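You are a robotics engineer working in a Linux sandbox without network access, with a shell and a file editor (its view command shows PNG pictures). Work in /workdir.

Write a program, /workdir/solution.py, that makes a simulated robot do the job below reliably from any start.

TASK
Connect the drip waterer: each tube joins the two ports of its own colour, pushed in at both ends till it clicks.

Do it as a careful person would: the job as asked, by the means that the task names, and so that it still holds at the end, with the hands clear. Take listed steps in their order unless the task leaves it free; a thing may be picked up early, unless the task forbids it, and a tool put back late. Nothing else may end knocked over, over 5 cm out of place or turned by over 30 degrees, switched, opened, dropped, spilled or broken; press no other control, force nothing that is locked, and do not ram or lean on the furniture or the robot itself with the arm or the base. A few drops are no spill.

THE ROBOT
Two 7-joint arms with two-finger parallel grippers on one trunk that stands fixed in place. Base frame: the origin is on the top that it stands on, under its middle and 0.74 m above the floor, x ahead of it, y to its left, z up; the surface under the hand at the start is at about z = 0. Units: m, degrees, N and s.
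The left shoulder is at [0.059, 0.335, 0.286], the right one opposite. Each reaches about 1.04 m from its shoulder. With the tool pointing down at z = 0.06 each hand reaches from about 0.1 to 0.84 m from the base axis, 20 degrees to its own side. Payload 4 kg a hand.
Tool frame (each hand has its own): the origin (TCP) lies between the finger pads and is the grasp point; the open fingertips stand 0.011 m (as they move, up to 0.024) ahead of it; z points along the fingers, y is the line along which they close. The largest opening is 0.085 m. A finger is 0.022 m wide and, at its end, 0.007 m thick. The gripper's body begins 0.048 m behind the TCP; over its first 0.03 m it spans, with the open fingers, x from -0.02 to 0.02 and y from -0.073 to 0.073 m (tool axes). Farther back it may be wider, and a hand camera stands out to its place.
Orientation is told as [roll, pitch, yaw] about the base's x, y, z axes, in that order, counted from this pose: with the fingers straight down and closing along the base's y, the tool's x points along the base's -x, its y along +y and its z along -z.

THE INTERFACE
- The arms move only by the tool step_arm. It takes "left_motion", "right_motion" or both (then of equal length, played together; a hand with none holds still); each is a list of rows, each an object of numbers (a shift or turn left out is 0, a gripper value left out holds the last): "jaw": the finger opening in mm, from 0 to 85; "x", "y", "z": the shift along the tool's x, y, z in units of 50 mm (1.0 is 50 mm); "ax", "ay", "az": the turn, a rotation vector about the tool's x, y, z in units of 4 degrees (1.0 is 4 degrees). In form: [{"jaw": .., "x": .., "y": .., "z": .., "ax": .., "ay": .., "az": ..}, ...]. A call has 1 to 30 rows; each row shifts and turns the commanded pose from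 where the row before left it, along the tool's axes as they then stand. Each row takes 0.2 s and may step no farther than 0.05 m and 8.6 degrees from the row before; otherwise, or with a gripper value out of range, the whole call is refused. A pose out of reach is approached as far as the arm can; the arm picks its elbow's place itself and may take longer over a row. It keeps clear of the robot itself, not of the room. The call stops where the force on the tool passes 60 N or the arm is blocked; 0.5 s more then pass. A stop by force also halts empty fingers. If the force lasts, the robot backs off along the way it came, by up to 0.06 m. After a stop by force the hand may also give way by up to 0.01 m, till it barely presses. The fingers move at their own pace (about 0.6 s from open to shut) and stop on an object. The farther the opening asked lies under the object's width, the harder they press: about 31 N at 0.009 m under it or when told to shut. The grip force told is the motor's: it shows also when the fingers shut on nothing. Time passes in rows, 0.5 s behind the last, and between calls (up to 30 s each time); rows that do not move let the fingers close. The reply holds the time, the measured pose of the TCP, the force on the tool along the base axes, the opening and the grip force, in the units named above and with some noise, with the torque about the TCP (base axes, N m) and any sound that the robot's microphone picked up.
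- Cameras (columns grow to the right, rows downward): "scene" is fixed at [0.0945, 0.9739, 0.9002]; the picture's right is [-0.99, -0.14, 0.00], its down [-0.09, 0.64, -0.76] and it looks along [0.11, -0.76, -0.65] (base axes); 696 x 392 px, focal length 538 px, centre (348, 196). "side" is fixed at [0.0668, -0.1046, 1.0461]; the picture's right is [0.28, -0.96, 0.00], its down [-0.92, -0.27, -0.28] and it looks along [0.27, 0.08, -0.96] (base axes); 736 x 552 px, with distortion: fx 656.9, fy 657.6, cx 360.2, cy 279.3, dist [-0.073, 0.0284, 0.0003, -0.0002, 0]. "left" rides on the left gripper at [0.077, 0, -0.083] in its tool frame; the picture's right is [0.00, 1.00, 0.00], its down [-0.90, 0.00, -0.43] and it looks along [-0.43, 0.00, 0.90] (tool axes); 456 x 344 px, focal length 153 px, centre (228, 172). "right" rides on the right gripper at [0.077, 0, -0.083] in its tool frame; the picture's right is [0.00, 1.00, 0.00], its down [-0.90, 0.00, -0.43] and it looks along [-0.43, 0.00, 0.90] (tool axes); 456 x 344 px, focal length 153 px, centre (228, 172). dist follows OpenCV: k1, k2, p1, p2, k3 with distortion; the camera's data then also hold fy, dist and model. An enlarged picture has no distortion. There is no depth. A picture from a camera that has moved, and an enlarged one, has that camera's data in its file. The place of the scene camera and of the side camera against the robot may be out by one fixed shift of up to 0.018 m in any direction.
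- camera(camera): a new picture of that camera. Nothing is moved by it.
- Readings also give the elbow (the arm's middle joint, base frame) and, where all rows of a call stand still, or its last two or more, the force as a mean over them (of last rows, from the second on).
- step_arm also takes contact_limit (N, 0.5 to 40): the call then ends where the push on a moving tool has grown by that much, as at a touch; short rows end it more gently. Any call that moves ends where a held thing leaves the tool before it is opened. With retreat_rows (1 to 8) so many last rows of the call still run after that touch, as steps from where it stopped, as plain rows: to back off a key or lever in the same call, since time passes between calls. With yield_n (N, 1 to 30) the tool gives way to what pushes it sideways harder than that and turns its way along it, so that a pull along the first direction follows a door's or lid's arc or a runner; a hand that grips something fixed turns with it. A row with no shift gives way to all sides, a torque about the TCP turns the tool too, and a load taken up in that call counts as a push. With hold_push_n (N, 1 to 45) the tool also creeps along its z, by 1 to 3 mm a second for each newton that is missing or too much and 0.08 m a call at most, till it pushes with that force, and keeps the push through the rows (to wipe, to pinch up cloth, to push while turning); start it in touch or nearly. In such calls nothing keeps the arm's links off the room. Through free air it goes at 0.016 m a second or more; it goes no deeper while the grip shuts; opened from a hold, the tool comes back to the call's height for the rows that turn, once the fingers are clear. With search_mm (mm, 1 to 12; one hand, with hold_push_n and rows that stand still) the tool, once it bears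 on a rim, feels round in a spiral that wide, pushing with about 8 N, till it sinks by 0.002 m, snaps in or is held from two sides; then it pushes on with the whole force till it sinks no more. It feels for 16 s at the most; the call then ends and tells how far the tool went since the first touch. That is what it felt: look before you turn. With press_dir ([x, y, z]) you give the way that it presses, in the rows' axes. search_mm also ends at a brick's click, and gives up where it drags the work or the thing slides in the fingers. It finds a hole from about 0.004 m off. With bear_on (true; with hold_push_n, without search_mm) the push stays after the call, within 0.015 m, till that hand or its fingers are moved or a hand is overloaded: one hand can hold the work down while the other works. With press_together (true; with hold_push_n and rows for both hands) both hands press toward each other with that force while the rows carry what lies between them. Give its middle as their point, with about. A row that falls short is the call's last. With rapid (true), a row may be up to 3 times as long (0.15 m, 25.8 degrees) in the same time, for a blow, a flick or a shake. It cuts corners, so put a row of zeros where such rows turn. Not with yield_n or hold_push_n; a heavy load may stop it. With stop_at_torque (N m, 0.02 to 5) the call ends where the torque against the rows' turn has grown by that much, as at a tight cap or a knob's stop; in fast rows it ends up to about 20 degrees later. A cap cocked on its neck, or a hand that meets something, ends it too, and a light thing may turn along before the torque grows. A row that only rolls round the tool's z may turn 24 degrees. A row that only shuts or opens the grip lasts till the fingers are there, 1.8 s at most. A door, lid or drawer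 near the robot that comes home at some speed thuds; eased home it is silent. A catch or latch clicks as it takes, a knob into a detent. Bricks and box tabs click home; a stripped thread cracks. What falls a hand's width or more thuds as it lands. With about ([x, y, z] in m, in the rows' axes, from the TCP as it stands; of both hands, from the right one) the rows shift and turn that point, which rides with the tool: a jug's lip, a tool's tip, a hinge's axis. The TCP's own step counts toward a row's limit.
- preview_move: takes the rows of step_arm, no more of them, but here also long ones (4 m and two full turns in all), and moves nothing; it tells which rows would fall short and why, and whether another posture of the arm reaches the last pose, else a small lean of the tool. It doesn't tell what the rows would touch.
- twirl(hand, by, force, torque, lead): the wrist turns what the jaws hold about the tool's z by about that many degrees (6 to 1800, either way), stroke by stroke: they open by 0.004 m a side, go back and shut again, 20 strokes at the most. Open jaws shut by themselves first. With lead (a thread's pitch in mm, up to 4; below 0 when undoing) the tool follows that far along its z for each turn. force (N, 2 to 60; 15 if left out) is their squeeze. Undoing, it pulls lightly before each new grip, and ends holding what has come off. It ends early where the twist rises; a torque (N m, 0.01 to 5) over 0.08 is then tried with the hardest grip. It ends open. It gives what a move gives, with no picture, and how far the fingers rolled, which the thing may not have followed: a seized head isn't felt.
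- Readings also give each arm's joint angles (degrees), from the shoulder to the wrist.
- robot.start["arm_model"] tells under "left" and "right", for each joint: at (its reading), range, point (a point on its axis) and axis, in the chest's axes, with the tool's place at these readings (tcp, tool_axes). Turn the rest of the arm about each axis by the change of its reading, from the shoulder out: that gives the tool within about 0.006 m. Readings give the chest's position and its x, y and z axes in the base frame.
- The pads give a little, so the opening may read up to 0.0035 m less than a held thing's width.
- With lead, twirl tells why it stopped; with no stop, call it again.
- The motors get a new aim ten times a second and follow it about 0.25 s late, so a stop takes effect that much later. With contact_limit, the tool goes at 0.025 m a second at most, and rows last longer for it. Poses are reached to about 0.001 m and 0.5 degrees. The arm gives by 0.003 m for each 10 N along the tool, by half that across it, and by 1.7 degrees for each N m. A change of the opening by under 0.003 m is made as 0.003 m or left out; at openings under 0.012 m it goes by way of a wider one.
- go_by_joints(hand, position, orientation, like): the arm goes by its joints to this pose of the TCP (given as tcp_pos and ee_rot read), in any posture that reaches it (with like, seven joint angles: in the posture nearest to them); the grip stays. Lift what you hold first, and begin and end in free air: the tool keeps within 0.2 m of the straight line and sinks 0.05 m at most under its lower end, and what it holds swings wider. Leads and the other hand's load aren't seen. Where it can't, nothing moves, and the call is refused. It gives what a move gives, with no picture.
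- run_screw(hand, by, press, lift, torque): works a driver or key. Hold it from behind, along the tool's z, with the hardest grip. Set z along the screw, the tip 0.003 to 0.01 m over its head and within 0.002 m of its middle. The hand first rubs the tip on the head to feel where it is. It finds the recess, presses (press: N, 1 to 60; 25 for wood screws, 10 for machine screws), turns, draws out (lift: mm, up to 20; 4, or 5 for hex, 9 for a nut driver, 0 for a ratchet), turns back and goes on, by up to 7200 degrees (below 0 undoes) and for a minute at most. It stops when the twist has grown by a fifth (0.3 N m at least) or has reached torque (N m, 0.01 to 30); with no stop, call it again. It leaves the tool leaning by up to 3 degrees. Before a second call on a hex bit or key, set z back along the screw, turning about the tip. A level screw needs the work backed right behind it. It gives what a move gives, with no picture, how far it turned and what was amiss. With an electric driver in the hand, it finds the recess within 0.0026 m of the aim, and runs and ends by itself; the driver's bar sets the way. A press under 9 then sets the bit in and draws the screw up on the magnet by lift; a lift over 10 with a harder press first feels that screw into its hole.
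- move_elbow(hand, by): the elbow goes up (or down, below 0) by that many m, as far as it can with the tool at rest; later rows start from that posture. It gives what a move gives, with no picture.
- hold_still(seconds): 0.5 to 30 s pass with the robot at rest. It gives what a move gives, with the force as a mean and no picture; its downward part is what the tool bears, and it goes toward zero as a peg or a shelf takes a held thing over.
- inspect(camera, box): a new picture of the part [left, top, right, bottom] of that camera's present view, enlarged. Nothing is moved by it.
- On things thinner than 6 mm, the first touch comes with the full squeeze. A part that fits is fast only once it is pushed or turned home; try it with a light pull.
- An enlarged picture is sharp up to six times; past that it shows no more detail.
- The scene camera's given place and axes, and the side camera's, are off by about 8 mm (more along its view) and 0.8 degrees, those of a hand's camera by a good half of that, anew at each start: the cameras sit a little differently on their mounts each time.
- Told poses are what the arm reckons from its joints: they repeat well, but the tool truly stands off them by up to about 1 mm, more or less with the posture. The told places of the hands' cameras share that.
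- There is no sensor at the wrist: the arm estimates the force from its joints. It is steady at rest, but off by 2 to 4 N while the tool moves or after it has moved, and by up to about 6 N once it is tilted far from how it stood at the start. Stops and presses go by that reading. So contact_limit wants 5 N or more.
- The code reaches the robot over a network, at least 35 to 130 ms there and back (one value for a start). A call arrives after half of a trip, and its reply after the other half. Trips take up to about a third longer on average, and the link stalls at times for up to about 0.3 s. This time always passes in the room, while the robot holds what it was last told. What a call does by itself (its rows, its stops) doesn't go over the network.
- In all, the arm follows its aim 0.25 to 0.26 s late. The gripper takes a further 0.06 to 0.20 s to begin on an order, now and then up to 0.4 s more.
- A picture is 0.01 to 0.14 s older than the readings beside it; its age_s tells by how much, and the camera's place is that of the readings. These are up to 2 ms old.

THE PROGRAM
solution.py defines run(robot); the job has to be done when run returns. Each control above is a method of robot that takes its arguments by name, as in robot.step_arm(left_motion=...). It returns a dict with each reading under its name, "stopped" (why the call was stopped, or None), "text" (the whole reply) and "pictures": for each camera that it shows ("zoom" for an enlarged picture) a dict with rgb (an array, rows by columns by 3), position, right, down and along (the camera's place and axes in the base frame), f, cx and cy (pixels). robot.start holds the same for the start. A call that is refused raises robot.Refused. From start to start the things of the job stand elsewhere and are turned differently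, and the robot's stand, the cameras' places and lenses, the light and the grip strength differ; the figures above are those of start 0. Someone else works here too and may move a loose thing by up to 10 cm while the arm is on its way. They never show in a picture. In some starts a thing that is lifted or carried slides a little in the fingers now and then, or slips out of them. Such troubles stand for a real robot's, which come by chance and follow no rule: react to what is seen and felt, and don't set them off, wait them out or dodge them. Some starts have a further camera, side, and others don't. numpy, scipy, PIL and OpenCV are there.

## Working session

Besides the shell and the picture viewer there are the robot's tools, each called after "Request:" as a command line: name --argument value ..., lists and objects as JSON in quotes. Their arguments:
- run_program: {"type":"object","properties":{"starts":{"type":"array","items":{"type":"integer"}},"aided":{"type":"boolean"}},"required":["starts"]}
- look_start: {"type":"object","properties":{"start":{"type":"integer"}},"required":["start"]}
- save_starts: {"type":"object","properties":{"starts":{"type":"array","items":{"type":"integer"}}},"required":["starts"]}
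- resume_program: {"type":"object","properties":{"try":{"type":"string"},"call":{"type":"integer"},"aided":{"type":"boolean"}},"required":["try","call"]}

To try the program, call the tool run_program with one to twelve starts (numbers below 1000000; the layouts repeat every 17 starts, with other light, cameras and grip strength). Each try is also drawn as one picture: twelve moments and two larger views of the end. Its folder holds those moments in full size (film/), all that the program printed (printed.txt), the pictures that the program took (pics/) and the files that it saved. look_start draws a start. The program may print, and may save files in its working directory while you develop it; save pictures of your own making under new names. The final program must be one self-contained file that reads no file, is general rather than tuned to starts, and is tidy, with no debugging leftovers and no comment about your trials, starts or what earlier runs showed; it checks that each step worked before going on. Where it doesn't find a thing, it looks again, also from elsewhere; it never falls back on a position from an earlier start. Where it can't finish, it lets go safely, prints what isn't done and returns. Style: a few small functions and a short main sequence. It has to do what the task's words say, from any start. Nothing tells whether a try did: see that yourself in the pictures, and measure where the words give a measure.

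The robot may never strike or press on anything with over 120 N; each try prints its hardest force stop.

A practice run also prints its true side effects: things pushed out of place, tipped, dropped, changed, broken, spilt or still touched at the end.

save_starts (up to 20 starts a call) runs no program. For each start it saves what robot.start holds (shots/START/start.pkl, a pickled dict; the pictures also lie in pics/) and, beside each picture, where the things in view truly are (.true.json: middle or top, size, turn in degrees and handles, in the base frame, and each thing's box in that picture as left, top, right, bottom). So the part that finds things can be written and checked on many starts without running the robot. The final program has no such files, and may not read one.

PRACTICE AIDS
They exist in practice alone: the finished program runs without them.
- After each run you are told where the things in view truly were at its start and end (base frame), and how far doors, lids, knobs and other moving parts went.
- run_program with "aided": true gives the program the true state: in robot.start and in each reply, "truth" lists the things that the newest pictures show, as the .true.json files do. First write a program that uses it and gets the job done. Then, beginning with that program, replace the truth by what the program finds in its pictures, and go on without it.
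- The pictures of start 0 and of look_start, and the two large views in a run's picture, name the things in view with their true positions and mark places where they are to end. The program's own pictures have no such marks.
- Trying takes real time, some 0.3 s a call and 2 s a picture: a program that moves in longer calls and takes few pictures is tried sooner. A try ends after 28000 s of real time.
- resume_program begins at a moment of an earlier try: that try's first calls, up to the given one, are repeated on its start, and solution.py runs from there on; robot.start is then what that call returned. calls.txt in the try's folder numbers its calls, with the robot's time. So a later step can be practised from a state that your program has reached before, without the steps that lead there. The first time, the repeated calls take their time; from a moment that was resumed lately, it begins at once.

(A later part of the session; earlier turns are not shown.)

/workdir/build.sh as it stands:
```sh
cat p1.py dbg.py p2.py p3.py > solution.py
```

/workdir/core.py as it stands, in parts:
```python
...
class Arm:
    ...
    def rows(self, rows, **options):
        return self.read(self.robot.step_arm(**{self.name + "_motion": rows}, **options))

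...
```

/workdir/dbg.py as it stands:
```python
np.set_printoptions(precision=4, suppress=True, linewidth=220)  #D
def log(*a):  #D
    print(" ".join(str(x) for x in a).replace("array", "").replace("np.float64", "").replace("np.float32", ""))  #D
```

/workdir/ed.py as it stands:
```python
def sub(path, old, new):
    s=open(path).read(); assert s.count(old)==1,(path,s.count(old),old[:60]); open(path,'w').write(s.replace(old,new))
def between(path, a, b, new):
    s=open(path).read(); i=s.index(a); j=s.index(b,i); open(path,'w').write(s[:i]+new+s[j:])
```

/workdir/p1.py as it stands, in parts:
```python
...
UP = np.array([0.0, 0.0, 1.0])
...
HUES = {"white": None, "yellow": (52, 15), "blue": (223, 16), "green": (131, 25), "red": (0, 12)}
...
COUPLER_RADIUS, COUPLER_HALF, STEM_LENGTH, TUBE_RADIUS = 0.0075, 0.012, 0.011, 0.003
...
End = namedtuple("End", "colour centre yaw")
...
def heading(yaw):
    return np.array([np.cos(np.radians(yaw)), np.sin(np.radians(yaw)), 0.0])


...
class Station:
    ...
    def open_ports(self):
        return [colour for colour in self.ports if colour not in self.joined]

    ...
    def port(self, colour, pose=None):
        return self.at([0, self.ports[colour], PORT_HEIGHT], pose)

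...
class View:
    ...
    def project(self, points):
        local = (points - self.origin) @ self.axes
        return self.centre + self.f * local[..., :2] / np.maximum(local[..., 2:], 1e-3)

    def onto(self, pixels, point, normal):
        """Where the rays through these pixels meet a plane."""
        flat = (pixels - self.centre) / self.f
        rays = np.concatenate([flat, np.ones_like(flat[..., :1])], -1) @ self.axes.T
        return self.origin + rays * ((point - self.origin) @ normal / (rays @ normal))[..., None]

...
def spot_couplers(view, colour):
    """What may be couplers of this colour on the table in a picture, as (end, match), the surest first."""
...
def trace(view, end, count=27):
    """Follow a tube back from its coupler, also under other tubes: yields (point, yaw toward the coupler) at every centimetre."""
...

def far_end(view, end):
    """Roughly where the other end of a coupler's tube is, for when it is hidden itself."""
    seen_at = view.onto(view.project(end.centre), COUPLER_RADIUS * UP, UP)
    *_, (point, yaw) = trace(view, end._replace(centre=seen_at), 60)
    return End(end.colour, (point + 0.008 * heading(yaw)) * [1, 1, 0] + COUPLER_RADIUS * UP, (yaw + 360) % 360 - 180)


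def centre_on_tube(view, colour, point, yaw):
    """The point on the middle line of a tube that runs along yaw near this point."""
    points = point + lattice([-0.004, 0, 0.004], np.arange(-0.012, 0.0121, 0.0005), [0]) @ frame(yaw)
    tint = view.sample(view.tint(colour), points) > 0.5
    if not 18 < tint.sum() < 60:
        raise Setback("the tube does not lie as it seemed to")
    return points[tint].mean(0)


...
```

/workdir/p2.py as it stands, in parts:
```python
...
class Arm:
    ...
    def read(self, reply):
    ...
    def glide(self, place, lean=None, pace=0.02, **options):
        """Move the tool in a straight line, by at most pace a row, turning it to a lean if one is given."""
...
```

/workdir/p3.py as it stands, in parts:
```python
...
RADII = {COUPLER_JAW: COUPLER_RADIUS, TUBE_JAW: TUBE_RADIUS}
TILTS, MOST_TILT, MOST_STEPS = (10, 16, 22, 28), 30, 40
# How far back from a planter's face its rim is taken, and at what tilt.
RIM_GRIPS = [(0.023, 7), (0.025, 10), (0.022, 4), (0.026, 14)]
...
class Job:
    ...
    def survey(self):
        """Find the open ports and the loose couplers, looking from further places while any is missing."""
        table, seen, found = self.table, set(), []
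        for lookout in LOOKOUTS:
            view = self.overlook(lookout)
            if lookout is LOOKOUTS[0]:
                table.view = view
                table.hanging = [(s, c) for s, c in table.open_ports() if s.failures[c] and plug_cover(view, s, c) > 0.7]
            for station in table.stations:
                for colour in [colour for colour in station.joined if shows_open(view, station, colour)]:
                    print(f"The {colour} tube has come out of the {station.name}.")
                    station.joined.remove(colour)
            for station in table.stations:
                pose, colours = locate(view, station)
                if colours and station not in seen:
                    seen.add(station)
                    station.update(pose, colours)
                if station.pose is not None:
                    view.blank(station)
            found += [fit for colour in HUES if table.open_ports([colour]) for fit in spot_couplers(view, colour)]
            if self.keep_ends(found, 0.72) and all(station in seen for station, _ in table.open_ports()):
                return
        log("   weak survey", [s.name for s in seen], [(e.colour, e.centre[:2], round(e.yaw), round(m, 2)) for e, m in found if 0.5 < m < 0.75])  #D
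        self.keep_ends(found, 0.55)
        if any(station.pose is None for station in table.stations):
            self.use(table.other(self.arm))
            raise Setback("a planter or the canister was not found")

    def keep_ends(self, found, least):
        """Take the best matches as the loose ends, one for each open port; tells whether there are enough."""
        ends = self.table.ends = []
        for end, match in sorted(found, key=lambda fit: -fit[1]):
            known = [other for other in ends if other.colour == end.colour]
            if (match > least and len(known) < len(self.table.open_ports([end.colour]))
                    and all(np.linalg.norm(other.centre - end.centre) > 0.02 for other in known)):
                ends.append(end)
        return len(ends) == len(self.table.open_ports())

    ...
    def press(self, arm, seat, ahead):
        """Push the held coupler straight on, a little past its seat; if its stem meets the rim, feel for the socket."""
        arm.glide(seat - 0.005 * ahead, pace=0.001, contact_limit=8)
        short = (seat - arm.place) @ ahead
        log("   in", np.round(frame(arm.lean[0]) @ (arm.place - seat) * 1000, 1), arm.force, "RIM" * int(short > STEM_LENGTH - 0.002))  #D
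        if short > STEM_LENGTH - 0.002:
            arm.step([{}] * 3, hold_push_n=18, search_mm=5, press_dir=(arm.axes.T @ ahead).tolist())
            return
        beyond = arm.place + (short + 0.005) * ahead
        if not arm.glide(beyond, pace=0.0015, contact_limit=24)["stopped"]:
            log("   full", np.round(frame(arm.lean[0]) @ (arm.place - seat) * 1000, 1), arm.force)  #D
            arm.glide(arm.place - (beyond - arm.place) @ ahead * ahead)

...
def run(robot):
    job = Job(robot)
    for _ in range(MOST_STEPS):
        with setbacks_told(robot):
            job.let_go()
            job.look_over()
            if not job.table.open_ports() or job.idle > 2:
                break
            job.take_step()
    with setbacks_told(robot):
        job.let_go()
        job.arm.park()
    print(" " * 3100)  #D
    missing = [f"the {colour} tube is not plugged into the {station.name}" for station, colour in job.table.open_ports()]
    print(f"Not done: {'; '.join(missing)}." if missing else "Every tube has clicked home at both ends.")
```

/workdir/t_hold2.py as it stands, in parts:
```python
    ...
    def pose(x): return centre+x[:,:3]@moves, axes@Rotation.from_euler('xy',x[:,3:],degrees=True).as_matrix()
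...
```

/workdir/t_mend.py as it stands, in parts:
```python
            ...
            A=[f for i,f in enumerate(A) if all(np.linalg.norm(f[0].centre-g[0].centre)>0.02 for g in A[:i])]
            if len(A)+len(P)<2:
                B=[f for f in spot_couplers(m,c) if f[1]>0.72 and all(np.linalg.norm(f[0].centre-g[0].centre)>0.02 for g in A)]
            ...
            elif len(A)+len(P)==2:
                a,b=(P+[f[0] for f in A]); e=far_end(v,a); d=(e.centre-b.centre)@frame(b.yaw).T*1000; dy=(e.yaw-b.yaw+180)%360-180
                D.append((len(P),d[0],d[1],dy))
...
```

```bash
cd /workdir; cat > tmp/e1.py <<'E'
from ed import *
between('p1.py','def far_end(','def centre_on_tube(','''def far_end(view, end):
    """Roughly where the other end of a coupler's tube is, for when that is hidden; None if the tube can't be followed."""
    seen_at = view.onto(view.project(end.centre), COUPLER_RADIUS * UP, UP)
    way = list(trace(view, end._replace(centre=seen_at), 60))
    if len(way) < 12:
        return None
    point, yaw = way[-3]
    return End(end.colour, (point - 0.004 * heading(yaw)) * [1, 1, 0] + COUPLER_RADIUS * UP, yaw % 360 - 180)


''')
between('p3.py','''            found += [fit for colour in HUES''','''        if any(station.pose is None for station in table.stations):''','''            if self.gather_ends(view, found) and all(station in seen for station, _ in table.open_ports()):
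                return
        log("   weak survey", [s.name for s in seen], [(e.colour, e.centre[:2], round(e.yaw), round(m, 2)) for e, m in found if 0.5 < m < 0.75])  #D
        self.guess_ends(found)
''')
sub('p3.py','''    def keep_ends(self, found, least):''','''    def gather_ends(self, view, found):
        """Add the couplers of a view to those found, if need be also half-covered ones; tells whether that makes enough."""
        colours = [colour for colour in HUES if self.table.open_ports([colour])]
        found += [fit for colour in colours for fit in spot_couplers(view, colour)]
        if not self.keep_ends(found, SURE_MATCH):
            mended = view.mended()
            found += [fit for colour in colours for fit in spot_couplers(mended, colour) if fit[1] > SURE_MATCH]
        return self.keep_ends(found, SURE_MATCH)

    def guess_ends(self, found):
        """Make up for missing ends by following their tubes from the other end, or else with poor matches."""
        table = self.table
        known = table.ends + [End(colour, s.port(colour) - COUPLER_HALF * heading(s.pose[2]), s.pose[2]) for s in table.stations for colour in s.joined]
        counts = Counter(end.colour for end in known)
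        guesses = [far_end(table.view, end) for end in known if counts[end.colour] == 1]
        log("   traced", [e and (e.colour, e.centre[:2], round(e.yaw)) for e in guesses])  #D
        self.keep_ends(found + [(end, SURE_MATCH) for end in guesses if end], 0.55)

    def keep_ends(self, found, least):''')
sub('p3.py','TILTS, MOST_TILT, MOST_STEPS = (10, 16, 22, 28), 30, 40\n','TILTS, MOST_TILT, MOST_STEPS, SURE_MATCH = (10, 16, 22, 28), 30, 40, 0.72\n')
sub('t_mend.py',"e=far_end(v,a); d=","e=far_end(v,a) or a; d=")
sub('t_mend.py',"if len(A)+len(P)<2:","if 0:")
E
python tmp/e1.py; sh build.sh; timeout 500 python t_mend.py 031 2>&1 | grep -v '^   ' | cut -c1-260 | tail -4; grep -n -B12 -A8 "None pop" runs/031_start102/printed.txt | cut -c1-150; grep -n -B7 -A2 "pushed.*None" runs/031_start108/printed.txt runs/031_start113/printed.txt runs/031_start114/printed.txt runs/031_start118/printed.txt | grep -v "close\|grip" | sed 's/runs.031_//; s/.printed.txt//' | cut -c1-130
```

```text
0 335 0.991044776119403 [-0.3674 -0.0341  0.8784] [4.2335 1.8681 5.4005] [[29.0, 23.0, 71.0], [69.0, 30.0, -175.0], [-348.0, -21.0, 11.0]]
1 48 0.9791666666666666 [-0.0618  0.0184 -0.3384] [4.3562 1.7601 5.3956] [[-180.0, 18.0, 105.0]]
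76-   pulled 0.1 2.9
77-connect green [ 0.3252 -0.0755] to pump left [94. 16.  0.]
78-   close [0.5979 0.1001] -2.3 0.93
79-   grip 0.0148 [-0.7 -0.1 -0.8] [-0.2 -1.4  0.6]
80-   hold [-0.7 -0.6  0.5  0.3  0.5] 0.79
81-   hold [-0.4  0.7 -0.1  1.  -3.1] 0.79
82-   socket [-0.   0.5 -0.5] 0.88 1.0
83-     > stopped in row 8 (left hand): the force on the tool changed by as much as was as None [ 0.4497 -0.095   0.0549] [-1.3  0.5  0.4] 570.0
84-   in [-8.9  0.  -1. ] [-1.3  0.5  0.4] 
85-   full [-2.4  0.3 -0.4] [-11.8   1.8   1.8]
86-   pushed [ 1.   0.4 -0.8] [ 4.3 -3.1 -4.5] snap
87-   pulled 2.9 7.9
88:     > None pop [ 0.4275 -0.0943  0.0568] [ 1.3  0.2 -1.3] 577.3
89-   hold [-1.5  1.  -0.4  0.3  0.2] 0.8
90-   socket [-0.    0.25 -0.5 ] 0.91 1.0
91-   in [-7.2  0.  -0.1] [-3.3 -0.9  1.1] 
92-   full [ 1.  -0.1  0. ] [-10.9   1.4   2.1]
93-   pushed [ 0.9 -0.1 -0.1] [-6.3  0.4  0.9] snap
94-   pulled 0.1 1.7
95-connect red [0.21   0.2954] to left planter left [83. 28.  8.]
96-   close [-1.903  -0.8665] 1.0 0.96
start108-40-   hold [-0.3 -0.3  0.4  2.9  0.6] 0.77
start108-41-   hold [ 0.3 -1.3 -0.7  2.7 -1.1] 0.63
start108-42-   socket [-0.   0.5  0.5] 0.93 1.0
start108-43-   in [-6.8 -1.  -0.2] [-6.3  0.9  3.1] 
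start108-44-   full [-4.2  0.1 -2. ] [-22.9   2.1   6.4]
start108:45:   pushed [-4.4  0.2 -2.3] [-6.9  2.1  0.6] None
start108-46-   pulled 0.2 1.2
start108-47-   hold [ 0.  -0.   0.5  1.9 -3. ] 0.68
--
start108-96-   hold [ 0.1  0.1  0.2 -5.  -0.2] 0.79
start108-97-   hold [-0.2 -0.8 -0.3 -4.  -0.1] 0.82
start108-98-   socket [0.  0.5 0.5] 0.95 1.0
start108-99-   in [-8.   1.  -0.1] [-4.5  0.1  2.6] 
start108-100-   full [-3.2  1.2 -1.8] [-20.   -2.    4.5]
start108:101:   pushed [-3.5  1.4 -2.1] [-8.6 -0.5  0.1] None
start108-102-   pulled 0.1 -0.9
start108-103-   hold [-0.1 -0.7  0.1 -1.7  0.3] 0.84
--
start113-27-   hold [ 0.4 -0.6  0.6  0.9  7.3] 0.7
start113-28-   hold [-0.2 -0.6 -0.2  0.9  0.5] 0.85
start113-29-   socket [-0.    0.25  0.25] 0.88 1.0
start113-30-   in [-8.4 -0.1 -0.7] [-4.6 -0.1  1.3] 
start113-31-     > stopped in row 9 (right hand): the force on the tool changed by as much as was a None [ 0.4904 -0.2275  0.0539]
start113:32:   pushed [-7.4  0.  -0.5] [-1.5  2.7  3.1] None
start113-33-   pulled 4.7 1.3
start113-34-   hold [ 0.8 -0.1 -0.2  0.3 -2.1] 0.83
start113-35-   socket [-0.    0.25  0.5 ] 0.88 1.0
start113-36-     > stopped in row 9 (right hand): the force on the tool changed by as much as was a None [ 0.4896 -0.2271  0.0544]
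start113-37-   in [-8.9  0.2  0.8] [-3.8  1.7  5.9] 
start113-38-   full [-2.3  0.5  1.6] [-15.    2.1   9.2]
start113:39:   pushed [-2.6  0.5  1.3] [-2.6  1.1  4.5] None
start113-40-   pulled 2.1 2.1
start113-41-   trouble: the yellow coupler did not click home
--
start114-149-   hold [ 0.1 -0.1  0.  -3.9  0.5] 0.72
start114-150-   hold [ 0.8  1.   0.  -4.1 -0.5] 0.83
start114-151-   socket [0.   0.   0.25] 0.95 1.0
start114-152-   in [-7.5  1.1 -0.3] [-6.4  0.1  2.2] 
start114-153-   full [-3.1  1.2 -1.6] [-19.8  -1.8   4.1]
start114:154:   pushed [-3.3  1.3 -1.9] [-6.8 -0.9 -0.6] None
start114-155-   pulled 0.1 1.1
start114-156-   hold [ 0.4 -0.4 -0.3 -1.  -3.6] 0.85
--
start118-80-   hold [ 0.4 -0.8  1.  -0.5  5. ] 0.73
start118-81-   route 3 0.02
start118-82-   hold [-0.4  0.7 -0.9 -0.5  0.4] 0.8
start118-83-   socket [-0.    0.75 -0.75] 0.9 1.0
start118-84-   in [-6.5 -0.2  0.5] [-1.5  1.1 -0.7] 
start118-85-   full [-1.4 -0.   0.5] [-15.2   1.4   4.5]
start118:86:   pushed [-1.5 -0.   0.3] [-4.7  2.4  0.1] None
start118-87-   pulled 2.4 2.0
start118-88-   hold [ 0.4 -0.8  0.2 -1.   0.1] 0.77
```

```bash
cd /workdir; cp solution.py tmp/sol_keep.py; cat > solution.py <<'E'
import numpy as np
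from scipy.spatial.transform import Rotation
FD=np.diag([-1.,1,-1])
def run(robot):
    h='right'; S={}
    def rd(r):
        S['p']=np.array(r[h+'_tcp_pos']); S['A']=Rotation.from_euler('xyz',r[h+'_ee_rot'],degrees=True).as_matrix()@FD; S['f']=np.array(r[h+'_force']); S['h']=r.get('heard'); return r
    def truth():
        p=robot.camera(camera=h)
        return [(t['centre'],t.get('tilt')) for t in p.get('truth',[]) if t['name']=='yellow coupler' and t['centre'][1]<-0.2]
    def go(p,A,n=4):
        turn=Rotation.from_matrix(S['A'].T@A).as_rotvec(); sh=p-S['p']; rows=[]
        for k in range(n):
            a=S['A']@Rotation.from_rotvec(turn*k/n).as_matrix()
            rows.append(dict(zip(('x','y','z','ax','ay','az'),(np.r_[a.T@sh/0.05,np.degrees(turn)/4]/n).tolist())))
        rd(robot.step_arm(**{h+'_motion':rows+[{},{}]}))
    rd(robot.start); p0,A0=S['p'],S['A']
    tip=p0+A0@[0,0,0.022]+[0.023,0,0]
    for dyaw,slope in ((0,.2),(0,.35),(0,.1),(2,.35),(2,.2),(0,0),(2,0)):
        R=Rotation.from_euler('z',dyaw,degrees=True).as_matrix()
        p=tip+R@(p0-tip); A=R@A0
        go(p,A); go(p,A)
        d=np.array([np.cos(np.radians(1.75+dyaw)),np.sin(np.radians(1.75+dyaw)),0])
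        print('==',dyaw,slope,truth(),end=' ')
        out=[]
        for k in range(9):
            s=0.004*d if k<2 else 0.0013*(d+[0,0,slope])
            rd(robot.step_arm(**{h+'_motion':[dict(zip('xyz',(S['A'].T@s/0.05).tolist())),{},{},{}]}))
            if k==1 or k>3: out.append('%.1f/%.1f:%s'%((S['p']-p)@d*1000,(S['p']-p)[2]*1000,S['f'].round().astype(int).tolist()))
            if S['h']: out.append(S['h']); break
        print(' '.join(out))
        rd(robot.step_arm(**{h+'_motion':[dict(zip('xyz',(S['A'].T@(d+[0,0,slope/3])*-0.002/0.05).tolist()))]*14}))
E
```

```text
(no output)
```

Request:
resume_program --try "025_start87" --call 760 --aided true

```text
start 87: the program ran to its end; ended at 1239 s after 91 calls; force stops 0; side effects: dw tube yellow b is still touched; picture: runs/032_start87/film.png
truly, at the start (base frame, m): red tube middle [0.286, 0.124, 0.003]; red coupler middle [0.341, 0.398, 0.007], turned -13.0 degrees; red coupler middle [0.231, -0.15, 0.007], turned -13.0 degrees; blue tube middle [0.414, -0.04, 0.003]; blue coupler middle [0.418, 0.209, 0.007], turned -3.0 degrees; blue coupler middle [0.409, -0.29, 0.007], turned -3.0 degrees; green tube middle [0.443, -0.046, 0.004]; green coupler middle [0.43, 0.138, 0.007], turned 3.0 degrees; green coupler middle [0.457, -0.23, 0.007], turned 3.0 degrees; yellow tube middle [0.378, -0.216, 0.004]; yellow coupler middle [0.375, -0.061, 0.007], turned 0.0 degrees; yellow coupler middle [0.382, -0.37, 0.007], turned 0.0 degrees; white tube middle [0.383, 0.171, 0.004]; white coupler middle [0.379, 0.315, 0.007], turned 0.0 degrees; white coupler middle [0.386, 0.027, 0.007], turned 0.0 degrees; water canister middle [0.607, 0.143, 0.083], turned -97.0 degrees
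truly, at the end (base frame, m): red tube middle [0.247, 0.142, 0.003]; red coupler middle [0.342, 0.399, 0.007], turned -20.0 degrees; red coupler middle [0.232, -0.128, 0.007], turned 3.0 degrees; blue tube middle [0.356, 0.124, 0.017]; blue coupler middle [0.465, 0.275, 0.036], turned -82.0 degrees; blue coupler middle [0.469, -0.014, 0.036], turned -57.0 degrees; green tube middle [0.428, -0.211, 0.022]; green coupler middle [0.469, -0.095, 0.036], turned -169.0 degrees; green coupler middle [0.545, -0.302, 0.036], turned -90.0 degrees; yellow tube middle [0.421, -0.201, 0.025]; yellow coupler middle [0.47, -0.135, 0.036], turned 133.0 degrees; yellow coupler middle [0.524, -0.224, 0.036], turned -87.0 degrees; white tube middle [0.376, 0.097, 0.015]; white coupler middle [0.356, 0.232, 0.008], turned 171.0 degrees; white coupler middle [0.469, 0.025, 0.036], turned 41.0 degrees; silver dragon planter middle [0.624, -0.264, 0.077], turned -91.0 degrees
== 0 0.2 [([0.535, -0.223, 0.036], 90)] 6.7/-0.2:[-3, -3, -2] 7.7/-0.3:[-9, -5, 1] 8.0/-0.1:[-10, -5, 0] 8.8/0.0:[-12, -4, 0] 9.3/-0.1:[-15, -5, 1] 9.6/0.1:[-16, -5, 0]
== 0 0.35 [([0.535, -0.223, 0.036], 90)] 5.0/0.1:[-4, -4, 1] 8.1/0.0:[-8, -4, 0] 8.2/0.1:[-8, -4, 0] 9.0/0.3:[-10, -4, 0] 9.2/0.4:[-11, -4, 0] 9.9/0.5:[-12, -3, -1]
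== 0 0.1 [([0.535, -0.223, 0.037], 89)] 5.8/0.4:[-4, -2, 0] 8.2/0.7:[-8, -2, 2] 8.5/0.7:[-9, -3, 2] 8.6/0.8:[-11, -2, 1] 9.3/0.8:[-13, -3, 2] 9.4/0.9:[-15, -3, 2]
== 2 0.35 [([0.535, -0.223, 0.036], 89)] 5.8/0.3:[-4, -4, 0] 7.5/0.6:[-8, -5, 0] 7.8/0.7:[-9, -5, 1] 8.4/0.8:[-12, -6, 1] 8.7/0.9:[-14, -7, 1] 8.9/0.9:[-15, -7, 1]
== 2 0.2 [([0.536, -0.224, 0.036], 89)] 7.0/0.4:[-3, -3, 0] 7.5/0.5:[-9, -3, 2] 7.6/0.4:[-11, -3, 3] 7.9/0.4:[-12, -3, 3] 8.6/0.8:[-13, -3, 2] 8.9/0.5:[-15, -4, 3]
== 0 0 [([0.535, -0.223, 0.036], 89)] 6.1/0.6:[-4, -2, 1] 7.9/0.3:[-8, -3, 4] 8.7/0.4:[-10, -2, 4] 9.2/0.4:[-12, -2, 5] 10.1/0.4:[-13, -2, 4] 10.2/0.3:[-13, -2, 4]
== 2 0 [([0.535, -0.223, 0.036], 90)] 6.1/0.0:[-6, -3, 0] 7.8/0.2:[-10, -3, 1] 8.1/0.3:[-12, -3, 2] 8.5/0.4:[-14, -3, 3] 8.6/0.4:[-15, -3, 3] 9.2/0.2:[-17, -4, 4]
```

```bash
cd /workdir; for s in 108 114; do python - $s <<'E'
import sys,re
s=sys.argv[1]; L=[l.split() for l in open(f'/workdir/runs/031_start{s}/calls.txt')]
N=[l[3] for l in L]
# a failed push: hold_still, step x5, inspect, step
for i in range(len(N)-8):
    if N[i:i+8]==['hold_still']+['step_arm']*5+['inspect','step_arm']: print(s,'in-call',L[i+2][:2])
E
done; cat > solution.py <<'E'
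import numpy as np
from scipy.spatial.transform import Rotation
FD=np.diag([-1.,1,-1])
def run(robot):
    r=robot.start; h='right' if r['right_tcp_pos'][2]<0.1 else 'left'
    p=np.array(r[h+'_tcp_pos']); A=Rotation.from_euler('xyz',r[h+'_ee_rot'],degrees=True).as_matrix()@FD
    d=np.cross(A[:,1],[0,0,1]); d/=np.linalg.norm(d); tilt=np.arcsin(A[:,2]@d); print(h,p,d,np.degrees(tilt),r[h+'_force'])
    s=0.0125*(d+[0,0,0.6*np.tan(tilt)])/9
    r=robot.step_arm(**{h+'_motion':[dict(zip('xyz',(A.T@s/0.05).tolist()))]*9},contact_limit=24)
    print((np.array(r[h+'_tcp_pos'])-p)*1000,r[h+'_force'],r.get('heard'))
E
```

```text
108 in-call ['214', '312.2']
108 in-call ['437', '631.0']
114 in-call ['728', '1011.7']
```

Request:
resume_program --try "031_start108" --call 214

```text
start 108: the program ran to its end; ended at 315 s after 1 calls; force stops 0; side effects: dw tube white a is still touched; picture: runs/033_start108/film.png
truly, at the start (base frame, m): red tube middle [0.193, 0.015, 0.003]; red coupler middle [0.201, 0.294, 0.007], turned -4.0 degrees; red coupler middle [0.185, -0.264, 0.007], turned -4.0 degrees; blue tube middle [0.293, 0.112, 0.003]; blue coupler middle [0.328, 0.359, 0.007], turned -10.0 degrees; blue coupler middle [0.257, -0.135, 0.007], turned -10.0 degrees; green tube middle [0.332, -0.193, 0.004]; green coupler middle [0.338, -0.008, 0.007], turned -3.0 degrees; green coupler middle [0.326, -0.377, 0.007], turned -3.0 degrees; yellow tube middle [0.437, -0.132, 0.004]; yellow coupler middle [0.422, 0.021, 0.007], turned 5.0 degrees; yellow coupler middle [0.452, -0.286, 0.007], turned 4.0 degrees; white tube middle [0.405, 0.074, 0.004]; white coupler middle [0.41, 0.219, 0.007], turned -3.0 degrees; white coupler middle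 [0.399, -0.07, 0.007], turned -4.0 degrees; water canister middle [0.573, 0.144, 0.083], turned -94.0 degrees
truly, at the end (base frame, m): red tube middle [0.193, 0.015, 0.003]; red coupler middle [0.201, 0.294, 0.007], turned -4.0 degrees; red coupler middle [0.185, -0.264, 0.007], turned -4.0 degrees; blue tube middle [0.293, 0.112, 0.003]; blue coupler middle [0.328, 0.359, 0.007], turned -10.0 degrees; blue coupler middle [0.257, -0.135, 0.007], turned -10.0 degrees; green tube middle [0.332, -0.193, 0.004]; green coupler middle [0.338, -0.008, 0.007], turned -3.0 degrees; green coupler middle [0.326, -0.377, 0.007], turned -3.0 degrees; yellow tube middle [0.389, -0.197, 0.024]; yellow coupler middle [0.469, -0.135, 0.036], turned -96.0 degrees; yellow coupler middle [0.467, -0.244, 0.036], turned -90.0 degrees; white tube middle [0.387, 0.08, 0.027]; white coupler middle [0.448, 0.152, 0.036], turned 88.0 degrees; white coupler middle [0.469, 0.025, 0.036], turned 86.0 degrees; water canister middle [0.573, 0.144, 0.083], turned -94.0 degrees
left [0.427  0.1465 0.0559] [ 0.99826715 -0.05884468  0.        ] 28.47511030758275 [-6.3, 0.9, 3.1]
[6.1 0.  0.8] [-14.9, 1.1, 0.5] snap
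```

Request:
resume_program --try "031_start108" --call 437

```text
start 108: the program ran to its end; ended at 633 s after 1 calls; force stops 0; side effects: dw tube red a is still touched; picture: runs/034_start108/film.png
truly, at the start (base frame, m): red tube middle [0.193, 0.015, 0.003]; red coupler middle [0.201, 0.294, 0.007], turned -4.0 degrees; red coupler middle [0.185, -0.264, 0.007], turned -4.0 degrees; blue tube middle [0.293, 0.112, 0.003]; blue coupler middle [0.328, 0.359, 0.007], turned -10.0 degrees; blue coupler middle [0.257, -0.135, 0.007], turned -10.0 degrees; green tube middle [0.332, -0.193, 0.004]; green coupler middle [0.338, -0.008, 0.007], turned -3.0 degrees; green coupler middle [0.326, -0.377, 0.007], turned -3.0 degrees; yellow tube middle [0.437, -0.132, 0.004]; yellow coupler middle [0.422, 0.021, 0.007], turned 5.0 degrees; yellow coupler middle [0.452, -0.286, 0.007], turned 4.0 degrees; white tube middle [0.405, 0.074, 0.004]; white coupler middle [0.41, 0.219, 0.007], turned -3.0 degrees; white coupler middle [0.399, -0.07, 0.007], turned -4.0 degrees; water canister middle [0.573, 0.144, 0.083], turned -94.0 degrees
truly, at the end (base frame, m): red tube middle [0.312, 0.155, 0.009]; red coupler middle [0.481, 0.351, 0.036], turned -86.0 degrees; red coupler middle [0.209, -0.102, 0.007], turned -29.0 degrees; blue tube middle [0.367, 0.124, 0.016]; blue coupler middle [0.487, 0.271, 0.036], turned 97.0 degrees; blue coupler middle [0.469, -0.015, 0.036], turned 18.0 degrees; green tube middle [0.388, -0.213, 0.025]; green coupler middle [0.469, -0.095, 0.036], turned 171.0 degrees; green coupler middle [0.467, -0.324, 0.036], turned -93.0 degrees; yellow tube middle [0.39, -0.197, 0.021]; yellow coupler middle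 [0.469, -0.135, 0.036], turned -96.0 degrees; yellow coupler middle [0.467, -0.244, 0.036], turned -89.0 degrees; white tube middle [0.387, 0.08, 0.026]; white coupler middle [0.448, 0.152, 0.036], turned 90.0 degrees; white coupler middle [0.469, 0.025, 0.036], turned 86.0 degrees; black velvet planter middle [0.56, 0.316, 0.077], turned -86.0 degrees
left [0.4592 0.3403 0.0562] [ 0.99752675  0.07028781 -0.        ] 27.884070183648397 [-4.5, 0.1, 2.6]
[7.9 0.3 0.7] [-12.7, -1.9, -1.5] snap
```

Request:
resume_program --try "031_start114" --call 728

```text
start 114: the program ran to its end; ended at 1014 s after 1 calls; force stops 0; side effects: dw tube red a is still touched; picture: runs/035_start114/film.png
truly, at the start (base frame, m): red tube middle [0.249, 0.138, 0.004]; red coupler middle [0.247, 0.416, 0.007], turned 4.0 degrees; red coupler middle [0.261, -0.139, 0.007], turned 30.0 degrees; blue tube middle [0.252, -0.029, 0.003]; blue coupler middle [0.287, 0.212, 0.007], turned 1.0 degrees; blue coupler middle [0.215, -0.27, 0.007], turned -2.0 degrees; green tube middle [0.376, -0.072, 0.004]; green coupler middle [0.338, 0.109, 0.007], turned 8.0 degrees; green coupler middle [0.417, -0.251, 0.007], turned 10.0 degrees; yellow tube middle [0.341, -0.188, 0.004]; yellow coupler middle [0.276, -0.05, 0.007], turned 31.0 degrees; yellow coupler middle [0.375, -0.338, 0.007], turned 3.0 degrees; white tube middle [0.373, 0.227, 0.004]; white coupler middle [0.349, 0.37, 0.007], turned 8.0 degrees; white coupler middle [0.396, 0.084, 0.007], turned 8.0 degrees; water canister middle [0.578, 0.129, 0.083], turned -103.0 degrees
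truly, at the end (base frame, m): red tube middle [0.358, 0.149, 0.011]; red coupler middle [0.49, 0.36, 0.036], turned -87.0 degrees; red coupler middle [0.314, -0.124, 0.007], turned -19.0 degrees; blue tube middle [0.372, 0.132, 0.015]; blue coupler middle [0.494, 0.28, 0.036], turned 96.0 degrees; blue coupler middle [0.469, -0.015, 0.036], turned 36.0 degrees; green tube middle [0.404, -0.217, 0.027]; green coupler middle [0.469, -0.095, 0.036], turned 100.0 degrees; green coupler middle [0.496, -0.326, 0.036], turned -90.0 degrees; yellow tube middle [0.406, -0.206, 0.024]; yellow coupler middle [0.469, -0.135, 0.036], turned -124.0 degrees; yellow coupler middle [0.497, -0.246, 0.036], turned -89.0 degrees; white tube middle [0.392, 0.094, 0.025]; white coupler middle [0.455, 0.158, 0.036], turned -105.0 degrees; white coupler middle [0.469, 0.025, 0.036], turned 89.0 degrees; black velvet planter middle [0.568, 0.324, 0.077], turned -87.0 degrees
left [0.4674 0.3505 0.056 ] [ 0.99885768  0.04778435 -0.        ] 28.010638873238438 [-6.4, 0.1, 2.2]
[7.7 0.  0.8] [-13.8, -2.7, -1.5] snap
```

```bash
cd /workdir; cat > tmp/e1.py <<'E'
from ed import *
sub('p3.py','''        """Push the held coupler straight on, a little past its seat; if its stem meets the rim, feel for the socket."""''',
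'''        """Push the held coupler on, a little past its seat; if its stem meets the rim, feel for the socket.

        A hand that leans back dips as it gives to the load, which would wedge the stem, so the push is aimed a little upward.
        """''')
sub('p3.py','beyond = arm.place + (short + 0.005) * ahead','beyond = arm.place + (short + 0.005) * (ahead + 0.6 * np.tan(np.radians(arm.lean[1])) * UP)')
sub('p3.py','arm.glide(arm.place - (beyond - arm.place) @ ahead * ahead)','arm.glide(arm.place - (beyond - arm.place))')
E
python tmp/e1.py; sh build.sh; python -c "import ast;ast.parse(open('solution.py').read())"; cp solution.py tmp/sol_036.py; sed -i 's/print(" " \* 3100)  #D/print("." + " " * 3100)  #D/' p3.py; sed -i 's/print("." + " " \* 3100)  #D/print(" " * 3100)  #D/' p3.py
```

```text
(no output)
```

Request:
run_program --starts '[104,121,138,120,126,127,130,131,132,133,134,135]'

```text
start 104: the program ran to its end; ended at 980 s after 673 calls; force stops 0; side effects: none; picture: runs/036_start104/film.png
truly, at the start (base frame, m): red tube middle [0.286, 0.123, 0.003]; red coupler middle [0.341, 0.398, 0.007], turned -13.0 degrees; red coupler middle [0.231, -0.15, 0.007], turned -13.0 degrees; blue tube middle [0.414, -0.041, 0.003]; blue coupler middle [0.419, 0.209, 0.007], turned -3.0 degrees; blue coupler middle [0.409, -0.29, 0.007], turned -3.0 degrees; green tube middle [0.443, -0.047, 0.004]; green coupler middle [0.43, 0.137, 0.007], turned 3.0 degrees; green coupler middle [0.457, -0.231, 0.007], turned 3.0 degrees; yellow tube middle [0.378, -0.216, 0.004]; yellow coupler middle [0.375, -0.062, 0.007], turned 0.0 degrees; yellow coupler middle [0.381, -0.371, 0.007], turned 0.0 degrees; white tube middle [0.383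, 0.171, 0.004]; white coupler middle [0.379, 0.315, 0.007], turned 0.0 degrees; white coupler middle [0.387, 0.026, 0.007], turned 0.0 degrees; silver dragon planter middle [0.629, -0.247, 0.077], turned -103.0 degrees
truly, at the end (base frame, m): red tube middle [0.363, 0.143, 0.017]; red coupler middle [0.461, 0.355, 0.036], turned -83.0 degrees; red coupler middle [0.469, -0.055, 0.036], turned 72.0 degrees; blue tube middle [0.362, 0.136, 0.015]; blue coupler middle [0.465, 0.275, 0.036], turned -100.0 degrees; blue coupler middle [0.469, -0.015, 0.036], turned -90.0 degrees; green tube middle [0.43, -0.214, 0.021]; green coupler middle [0.469, -0.095, 0.036], turned 100.0 degrees; green coupler middle [0.547, -0.303, 0.036], turned -89.0 degrees; yellow tube middle [0.436, -0.203, 0.025]; yellow coupler middle [0.469, -0.135, 0.036], turned -138.0 degrees; yellow coupler middle [0.548, -0.223, 0.036], turned -101.0 degrees; white tube middle [0.405, 0.091, 0.026]; white coupler middle [0.482, 0.158, 0.036], turned -101.0 degrees; white coupler middle [0.469, 0.025, 0.036], turned -42.0 degrees
                                                                                                                                                                                                                                                                                                                                                                                                                                                                                                                                                                                                                                                                                                                                                                                                                                                                                                                                                                                                                                                                                                                                                                                                                                                                                                                             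                                                                                                                                                                                                                                                                                                                                                                                                                                                                                                                                                                                                                                                                                                                                                                                                                                                                                                                                                                                                                                                                                                                                                                                                                            
Every tube has clicked home at both ends.

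start 121: the program ran to its end; ended at 1017 s after 682 calls; force stops 0; side effects: none; picture: runs/036_start121/film.png
truly, at the start (base frame, m): red tube middle [0.286, 0.124, 0.003]; red coupler middle [0.341, 0.398, 0.007], turned -13.0 degrees; red coupler middle [0.231, -0.15, 0.007], turned -13.0 degrees; blue tube middle [0.414, -0.04, 0.003]; blue coupler middle [0.418, 0.209, 0.007], turned -3.0 degrees; blue coupler middle [0.409, -0.29, 0.007], turned -3.0 degrees; green tube middle [0.443, -0.046, 0.004]; green coupler middle [0.43, 0.138, 0.007], turned 3.0 degrees; green coupler middle [0.457, -0.23, 0.007], turned 3.0 degrees; yellow tube middle [0.378, -0.216, 0.004]; yellow coupler middle [0.375, -0.061, 0.007], turned 0.0 degrees; yellow coupler middle [0.382, -0.37, 0.007], turned 0.0 degrees; white tube middle [0.383, 0.171, 0.004]; white coupler middle [0.379, 0.315, 0.007], turned 0.0 degrees; white coupler middle [0.386, 0.027, 0.007], turned 0.0 degrees; water canister middle [0.607, 0.143, 0.083], turned -97.0 degrees
truly, at the end (base frame, m): red tube middle [0.364, 0.145, 0.018]; red coupler middle [0.461, 0.355, 0.036], turned -83.0 degrees; red coupler middle [0.469, -0.055, 0.036], turned 14.0 degrees; blue tube middle [0.358, 0.128, 0.014]; blue coupler middle [0.465, 0.275, 0.036], turned -87.0 degrees; blue coupler middle [0.469, -0.015, 0.036], turned 53.0 degrees; green tube middle [0.435, -0.208, 0.02]; green coupler middle [0.469, -0.095, 0.036], turned -90.0 degrees; green coupler middle [0.554, -0.303, 0.036], turned -88.0 degrees; yellow tube middle [0.439, -0.204, 0.025]; yellow coupler middle [0.47, -0.135, 0.036], turned 108.0 degrees; yellow coupler middle [0.553, -0.224, 0.036], turned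 -62.0 degrees; white tube middle [0.405, 0.092, 0.025]; white coupler middle [0.482, 0.159, 0.035], turned -105.0 degrees; white coupler middle [0.469, 0.025, 0.036], turned 14.0 degrees
                                                                                                                                                                                                                                                                                                                                                                                                                                                                                                                                                                                                                                                                                                                                                                                                                                                                                                                                                                                                                                                                                                                                                                                                                                                                                                                                                                                                                                                                                                                                                                                                                                                                                                                                                                                                                                                                                                                                                                                                                                                                                                                                                                                                                                                                                                    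                                                                                                                                                                                                                                                     
Every tube has clicked home at both ends.

start 138: the program ran to its end; ended at 1195 s after 857 calls; force stops 0; side effects: none; picture: runs/036_start138/film.png
truly, at the start (base frame, m): red tube middle [0.286, 0.124, 0.003]; red coupler middle [0.341, 0.398, 0.007], turned -13.0 degrees; red coupler middle [0.231, -0.15, 0.007], turned -13.0 degrees; blue tube middle [0.414, -0.04, 0.003]; blue coupler middle [0.418, 0.209, 0.007], turned -3.0 degrees; blue coupler middle [0.409, -0.29, 0.007], turned -3.0 degrees; green tube middle [0.443, -0.046, 0.004]; green coupler middle [0.43, 0.138, 0.007], turned 3.0 degrees; green coupler middle [0.457, -0.23, 0.007], turned 3.0 degrees; yellow tube middle [0.378, -0.216, 0.004]; yellow coupler middle [0.375, -0.061, 0.007], turned 0.0 degrees; yellow coupler middle [0.382, -0.37, 0.007], turned 0.0 degrees; white tube middle [0.383, 0.171, 0.004]; white coupler middle [0.379, 0.315, 0.007], turned 0.0 degrees; white coupler middle [0.386, 0.027, 0.007], turned 0.0 degrees; water canister middle [0.607, 0.143, 0.083], turned -97.0 degrees
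truly, at the end (base frame, m): red tube middle [0.365, 0.145, 0.017]; red coupler middle [0.461, 0.355, 0.036], turned 102.0 degrees; red coupler middle [0.469, -0.055, 0.036], turned 48.0 degrees; blue tube middle [0.358, 0.128, 0.013]; blue coupler middle [0.465, 0.275, 0.036], turned -89.0 degrees; blue coupler middle [0.469, -0.015, 0.036], turned 73.0 degrees; green tube middle [0.434, -0.217, 0.022]; green coupler middle [0.47, -0.095, 0.036], turned 169.0 degrees; green coupler middle [0.551, -0.308, 0.036], turned -87.0 degrees; yellow tube middle [0.436, -0.205, 0.025]; yellow coupler middle [0.47, -0.135, 0.036], turned -145.0 degrees; yellow coupler middle [0.547, -0.228, 0.036], turned -100.0 degrees; white tube middle [0.404, 0.09, 0.029]; white coupler middle [0.482, 0.158, 0.036], turned 81.0 degrees; white coupler middle [0.469, 0.025, 0.036], turned 54.0 degrees
                                                                                                                                                                                                                                                                                                                                                                                                                                                                                                                                                                                                                                                                                                                                                                                                                                                                                                                                                                                                                                                                                                                                                                                                                                                                                                                                                                                                                                                                                                                                                                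                                                                                                                                                                                                                                                                                                                                                                                                                                                                                                                                                                                                                                                                                                                                                                                                                                                                                                                                                                                         
Every tube has clicked home at both ends.

start 120: the program ran to its end; ended at 725 s after 519 calls; force stops 0; side effects: none; picture: runs/036_start120/film.png
truly, at the start (base frame, m): red tube middle [0.222, -0.002, 0.003]; red coupler middle [0.22, 0.277, 0.007], turned -2.0 degrees; red coupler middle [0.224, -0.282, 0.007], turned -2.0 degrees; blue tube middle [0.314, 0.079, 0.005]; blue coupler middle [0.286, 0.325, 0.007], turned -9.0 degrees; blue coupler middle [0.412, -0.14, 0.008], turned 134.0 degrees; green tube middle [0.305, -0.12, 0.004]; green coupler middle [0.336, 0.062, 0.007], turned -7.0 degrees; green coupler middle [0.275, -0.302, 0.007], turned -9.0 degrees; yellow tube middle [0.359, -0.189, 0.004]; yellow coupler middle [0.369, -0.035, 0.007], turned -17.0 degrees; yellow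 coupler middle [0.348, -0.343, 0.007], turned -7.0 degrees; white tube middle [0.368, 0.257, 0.004]; white coupler middle [0.357, 0.401, 0.007], turned 3.0 degrees; white coupler middle [0.378, 0.113, 0.007], turned 3.0 degrees; silver dragon planter middle [0.499, -0.298, 0.077], turned -107.0 degrees
truly, at the end (base frame, m): red tube middle [0.36, 0.139, 0.018]; red coupler middle [0.461, 0.35, 0.036], turned -76.0 degrees; red coupler middle [0.469, -0.055, 0.036], turned 15.0 degrees; blue tube middle [0.362, 0.116, 0.014]; blue coupler middle [0.477, 0.271, 0.036], turned 108.0 degrees; blue coupler middle [0.469, -0.015, 0.036], turned 82.0 degrees; green tube middle [0.362, -0.194, 0.019]; green coupler middle [0.469, -0.095, 0.036], turned 137.0 degrees; green coupler middle [0.415, -0.314, 0.036], turned -108.0 degrees; yellow tube middle [0.374, -0.178, 0.023]; yellow coupler middle [0.47, -0.135, 0.036], turned 164.0 degrees; yellow coupler middle [0.439, -0.237, 0.036], turned -102.0 degrees; white tube middle [0.394, 0.078, 0.026]; white coupler middle [0.467, 0.144, 0.036], turned -91.0 degrees; white coupler middle [0.469, 0.025, 0.036], turned 90.0 degrees
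                                                                                                                                                                                                                                                                                                                                                                                                                                                                                                                                                                                                                                                                                                                                                                                                                                                                                                                                                                                                                                                                                                                                                                                                                                                                                                                                                                                                                                                                                                                                                                                                                                                                                                                                                                                                                                                                                                                                                                                                                                                                                                                                                                                                                                                                                                                                                                                                                                                                                                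                                                         
Every tube has clicked home at both ends.

start 126: the program ran to its end; ended at 900 s after 599 calls; force stops 0; side effects: none; picture: runs/036_start126/film.png
truly, at the start (base frame, m): red tube middle [0.19, 0.05, 0.003]; red coupler middle [0.142, 0.326, 0.007], turned 8.0 degrees; red coupler middle [0.238, -0.225, 0.007], turned 8.0 degrees; blue tube middle [0.366, 0.148, 0.003]; blue coupler middle [0.424, 0.391, 0.007], turned -15.0 degrees; blue coupler middle [0.308, -0.095, 0.007], turned -16.0 degrees; green tube middle [0.425, -0.081, 0.004]; green coupler middle [0.418, 0.103, 0.007], turned 1.0 degrees; green coupler middle [0.433, -0.265, 0.007], turned 1.0 degrees; yellow tube middle [0.387, -0.214, 0.004]; yellow coupler middle [0.386, -0.059, 0.007], turned -1.0 degrees; yellow coupler middle [0.388, -0.368, 0.007], turned -1.0 degrees; white tube middle [0.309, 0.151, 0.004]; white coupler middle [0.313, 0.296, 0.007], turned -3.0 degrees; white coupler middle [0.305, 0.007, 0.007], turned -3.0 degrees; water canister middle [0.57, 0.152, 0.083], turned -88.0 degrees
truly, at the end (base frame, m): red tube middle [0.371, 0.14, 0.018]; red coupler middle [0.48, 0.35, 0.036], turned -77.0 degrees; red coupler middle [0.469, -0.055, 0.036], turned 36.0 degrees; blue tube middle [0.371, 0.125, 0.015]; blue coupler middle [0.496, 0.272, 0.036], turned 102.0 degrees; blue coupler middle [0.469, -0.015, 0.036], turned 33.0 degrees; green tube middle [0.42, -0.203, 0.018]; green coupler middle [0.469, -0.095, 0.036], turned -96.0 degrees; green coupler middle [0.536, -0.284, 0.036], turned -96.0 degrees; yellow tube middle [0.436, -0.191, 0.019]; yellow coupler middle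 [0.469, -0.135, 0.036], turned 154.0 degrees; yellow coupler middle [0.546, -0.205, 0.036], turned 82.0 degrees; white tube middle [0.385, 0.076, 0.026]; white coupler middle [0.445, 0.148, 0.036], turned -90.0 degrees; white coupler middle [0.469, 0.025, 0.036], turned 32.0 degrees
                                                                                                                                                                                                                                                                                                                                                                                                                                                                                                                                                                                                                                                                                                                                                                                                                                                                                                                                                                                                                                                                                                                                                                                                                                                                                                                                                                                                                                                                                                                                                                                                                                                                                                                                                                                                                                                                                                                                                                                                                                                                                                                                                                                                   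                                                                                                                                                                                                                                                                                                                                                      
Every tube has clicked home at both ends.

start 127: the program ran to its end; ended at 857 s after 586 calls; force stops 0; side effects: none; picture: runs/036_start127/film.png
truly, at the start (base frame, m): red tube middle [0.278, 0.136, 0.003]; red coupler middle [0.225, 0.41, 0.007], turned 12.0 degrees; red coupler middle [0.296, -0.142, 0.007], turned -8.0 degrees; blue tube middle [0.262, -0.067, 0.003]; blue coupler middle [0.262, 0.182, 0.007], turned -2.0 degrees; blue coupler middle [0.262, -0.317, 0.007], turned -2.0 degrees; green tube middle [0.381, -0.145, 0.004]; green coupler middle [0.318, 0.028, 0.007], turned 21.0 degrees; green coupler middle [0.445, -0.317, 0.007], turned 22.0 degrees; yellow tube middle [0.365, -0.189, 0.006]; yellow coupler middle [0.408, -0.041, 0.008], turned 68.0 degrees; yellow coupler middle [0.348, -0.342, 0.007], turned -7.0 degrees; white tube middle [0.395, 0.09, 0.004]; white coupler middle [0.36, 0.23, 0.007], turned 9.0 degrees; white coupler middle [0.43, -0.051, 0.007], turned 7.0 degrees; silver dragon planter middle [0.575, -0.286, 0.077], turned -93.0 degrees
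truly, at the end (base frame, m): red tube middle [0.368, 0.128, 0.015]; red coupler middle [0.482, 0.341, 0.036], turned -70.0 degrees; red coupler middle [0.469, -0.055, 0.036], turned -85.0 degrees; blue tube middle [0.38, 0.123, 0.015]; blue coupler middle [0.514, 0.268, 0.036], turned 112.0 degrees; blue coupler middle [0.469, -0.015, 0.036], turned 89.0 degrees; green tube middle [0.404, -0.214, 0.021]; green coupler middle [0.47, -0.095, 0.036], turned 169.0 degrees; green coupler middle [0.497, -0.322, 0.036], turned -93.0 degrees; yellow tube middle [0.408, -0.201, 0.025]; yellow coupler middle [0.47, -0.135, 0.036], turned -157.0 degrees; yellow coupler middle [0.502, -0.242, 0.036], turned -91.0 degrees; white tube middle [0.399, 0.081, 0.025]; white coupler middle [0.475, 0.142, 0.036], turned -99.0 degrees; white coupler middle [0.469, 0.025, 0.036], turned 10.0 degrees
                                                                                                                                                                                                                                                                                                                                                                                                                                                                                                                                                                                                                                                                                                                                                                                                                                                                                                                                                                                                                                                                                                                                                                                                                                                                                                                                                                                                                                                                                                                                                               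                                                                                                                                                                                                                                                                                                                                                                                                                                                                                                                                                                                                                                                                                                                                                                                                                                                                                                                                                                                          
Every tube has clicked home at both ends.

start 130: the program ran to its end; ended at 865 s after 592 calls; force stops 0; side effects: none; picture: runs/036_start130/film.png
truly, at the start (base frame, m): red tube middle [0.209, 0.078, 0.003]; red coupler middle [0.182, 0.356, 0.007], turned 4.0 degrees; red coupler middle [0.236, -0.2, 0.007], turned 3.0 degrees; blue tube middle [0.371, 0.011, 0.003]; blue coupler middle [0.327, 0.257, 0.007], turned 8.0 degrees; blue coupler middle [0.415, -0.234, 0.007], turned 8.0 degrees; green tube middle [0.43, -0.236, 0.004]; green coupler middle [0.409, -0.053, 0.007], turned 5.0 degrees; green coupler middle [0.451, -0.42, 0.007], turned 5.0 degrees; yellow tube middle [0.46, -0.077, 0.004]; yellow coupler middle [0.438, 0.076, 0.007], turned 7.0 degrees; yellow coupler middle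 [0.482, -0.23, 0.007], turned 7.0 degrees; white tube middle [0.364, 0.243, 0.004]; white coupler middle [0.353, 0.387, 0.007], turned 3.0 degrees; white coupler middle [0.374, 0.099, 0.007], turned 3.0 degrees; silver dragon planter middle [0.582, -0.281, 0.077], turned -97.0 degrees
truly, at the end (base frame, m): red tube middle [0.368, 0.147, 0.017]; red coupler middle [0.469, 0.353, 0.036], turned -92.0 degrees; red coupler middle [0.469, -0.055, 0.036], turned 32.0 degrees; blue tube middle [0.36, 0.129, 0.013]; blue coupler middle [0.469, 0.273, 0.036], turned -91.0 degrees; blue coupler middle [0.469, -0.015, 0.036], turned 39.0 degrees; green tube middle [0.403, -0.211, 0.026]; green coupler middle [0.469, -0.095, 0.036], turned -83.0 degrees; green coupler middle [0.502, -0.312, 0.036], turned -96.0 degrees; yellow tube middle [0.413, -0.195, 0.02]; yellow coupler middle [0.47, -0.135, 0.036], turned -116.0 degrees; yellow coupler middle [0.511, -0.233, 0.036], turned 83.0 degrees; white tube middle [0.411, 0.087, 0.027]; white coupler middle [0.498, 0.149, 0.036], turned -164.0 degrees; white coupler middle [0.469, 0.025, 0.036], turned 89.0 degrees
                                                                                                                                                                                                                                                                                                                                                                                                                                                                                                                                                                                                                                                                                                                                                                                                                                                                                                                                                                                                                                                                                                                                                                                                                                                                 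                                                                                                                                                                                                                                                                                                                                                                                                                                                                                                                                                                                                                                                                                                                                                                                                                                                                                                                                                                                                                                                                                                                                                                                                                                                                                        
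Every tube has clicked home at both ends.

start 131: the program ran to its end; ended at 929 s after 642 calls; force stops 0; side effects: none; picture: runs/036_start131/film.png
truly, at the start (base frame, m): red tube middle [0.249, 0.138, 0.004]; red coupler middle [0.246, 0.416, 0.007], turned 4.0 degrees; red coupler middle [0.261, -0.138, 0.007], turned 30.0 degrees; blue tube middle [0.252, -0.029, 0.003]; blue coupler middle [0.287, 0.213, 0.007], turned 1.0 degrees; blue coupler middle [0.215, -0.27, 0.007], turned -2.0 degrees; green tube middle [0.376, -0.071, 0.004]; green coupler middle [0.338, 0.109, 0.007], turned 8.0 degrees; green coupler middle [0.417, -0.251, 0.007], turned 10.0 degrees; yellow tube middle [0.341, -0.188, 0.004]; yellow coupler middle [0.276, -0.05, 0.007], turned 31.0 degrees; yellow coupler middle [0.375, -0.338, 0.007], turned 3.0 degrees; white tube middle [0.373, 0.227, 0.004]; white coupler middle [0.349, 0.37, 0.007], turned 8.0 degrees; white coupler middle [0.396, 0.085, 0.007], turned 8.0 degrees; water canister middle [0.578, 0.129, 0.083], turned -103.0 degrees
truly, at the end (base frame, m): red tube middle [0.381, 0.151, 0.016]; red coupler middle [0.49, 0.36, 0.036], turned 105.0 degrees; red coupler middle [0.469, -0.055, 0.036], turned -26.0 degrees; blue tube middle [0.373, 0.128, 0.015]; blue coupler middle [0.494, 0.28, 0.036], turned 96.0 degrees; blue coupler middle [0.469, -0.015, 0.036], turned -84.0 degrees; green tube middle [0.405, -0.215, 0.023]; green coupler middle [0.47, -0.095, 0.036], turned -90.0 degrees; green coupler middle [0.496, -0.326, 0.036], turned -92.0 degrees; yellow tube middle [0.405, -0.206, 0.03]; yellow coupler middle [0.469, -0.135, 0.036], turned -77.0 degrees; yellow coupler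 middle [0.497, -0.246, 0.036], turned -90.0 degrees; white tube middle [0.391, 0.094, 0.027]; white coupler middle [0.455, 0.158, 0.036], turned -103.0 degrees; white coupler middle [0.469, 0.025, 0.036], turned 90.0 degrees
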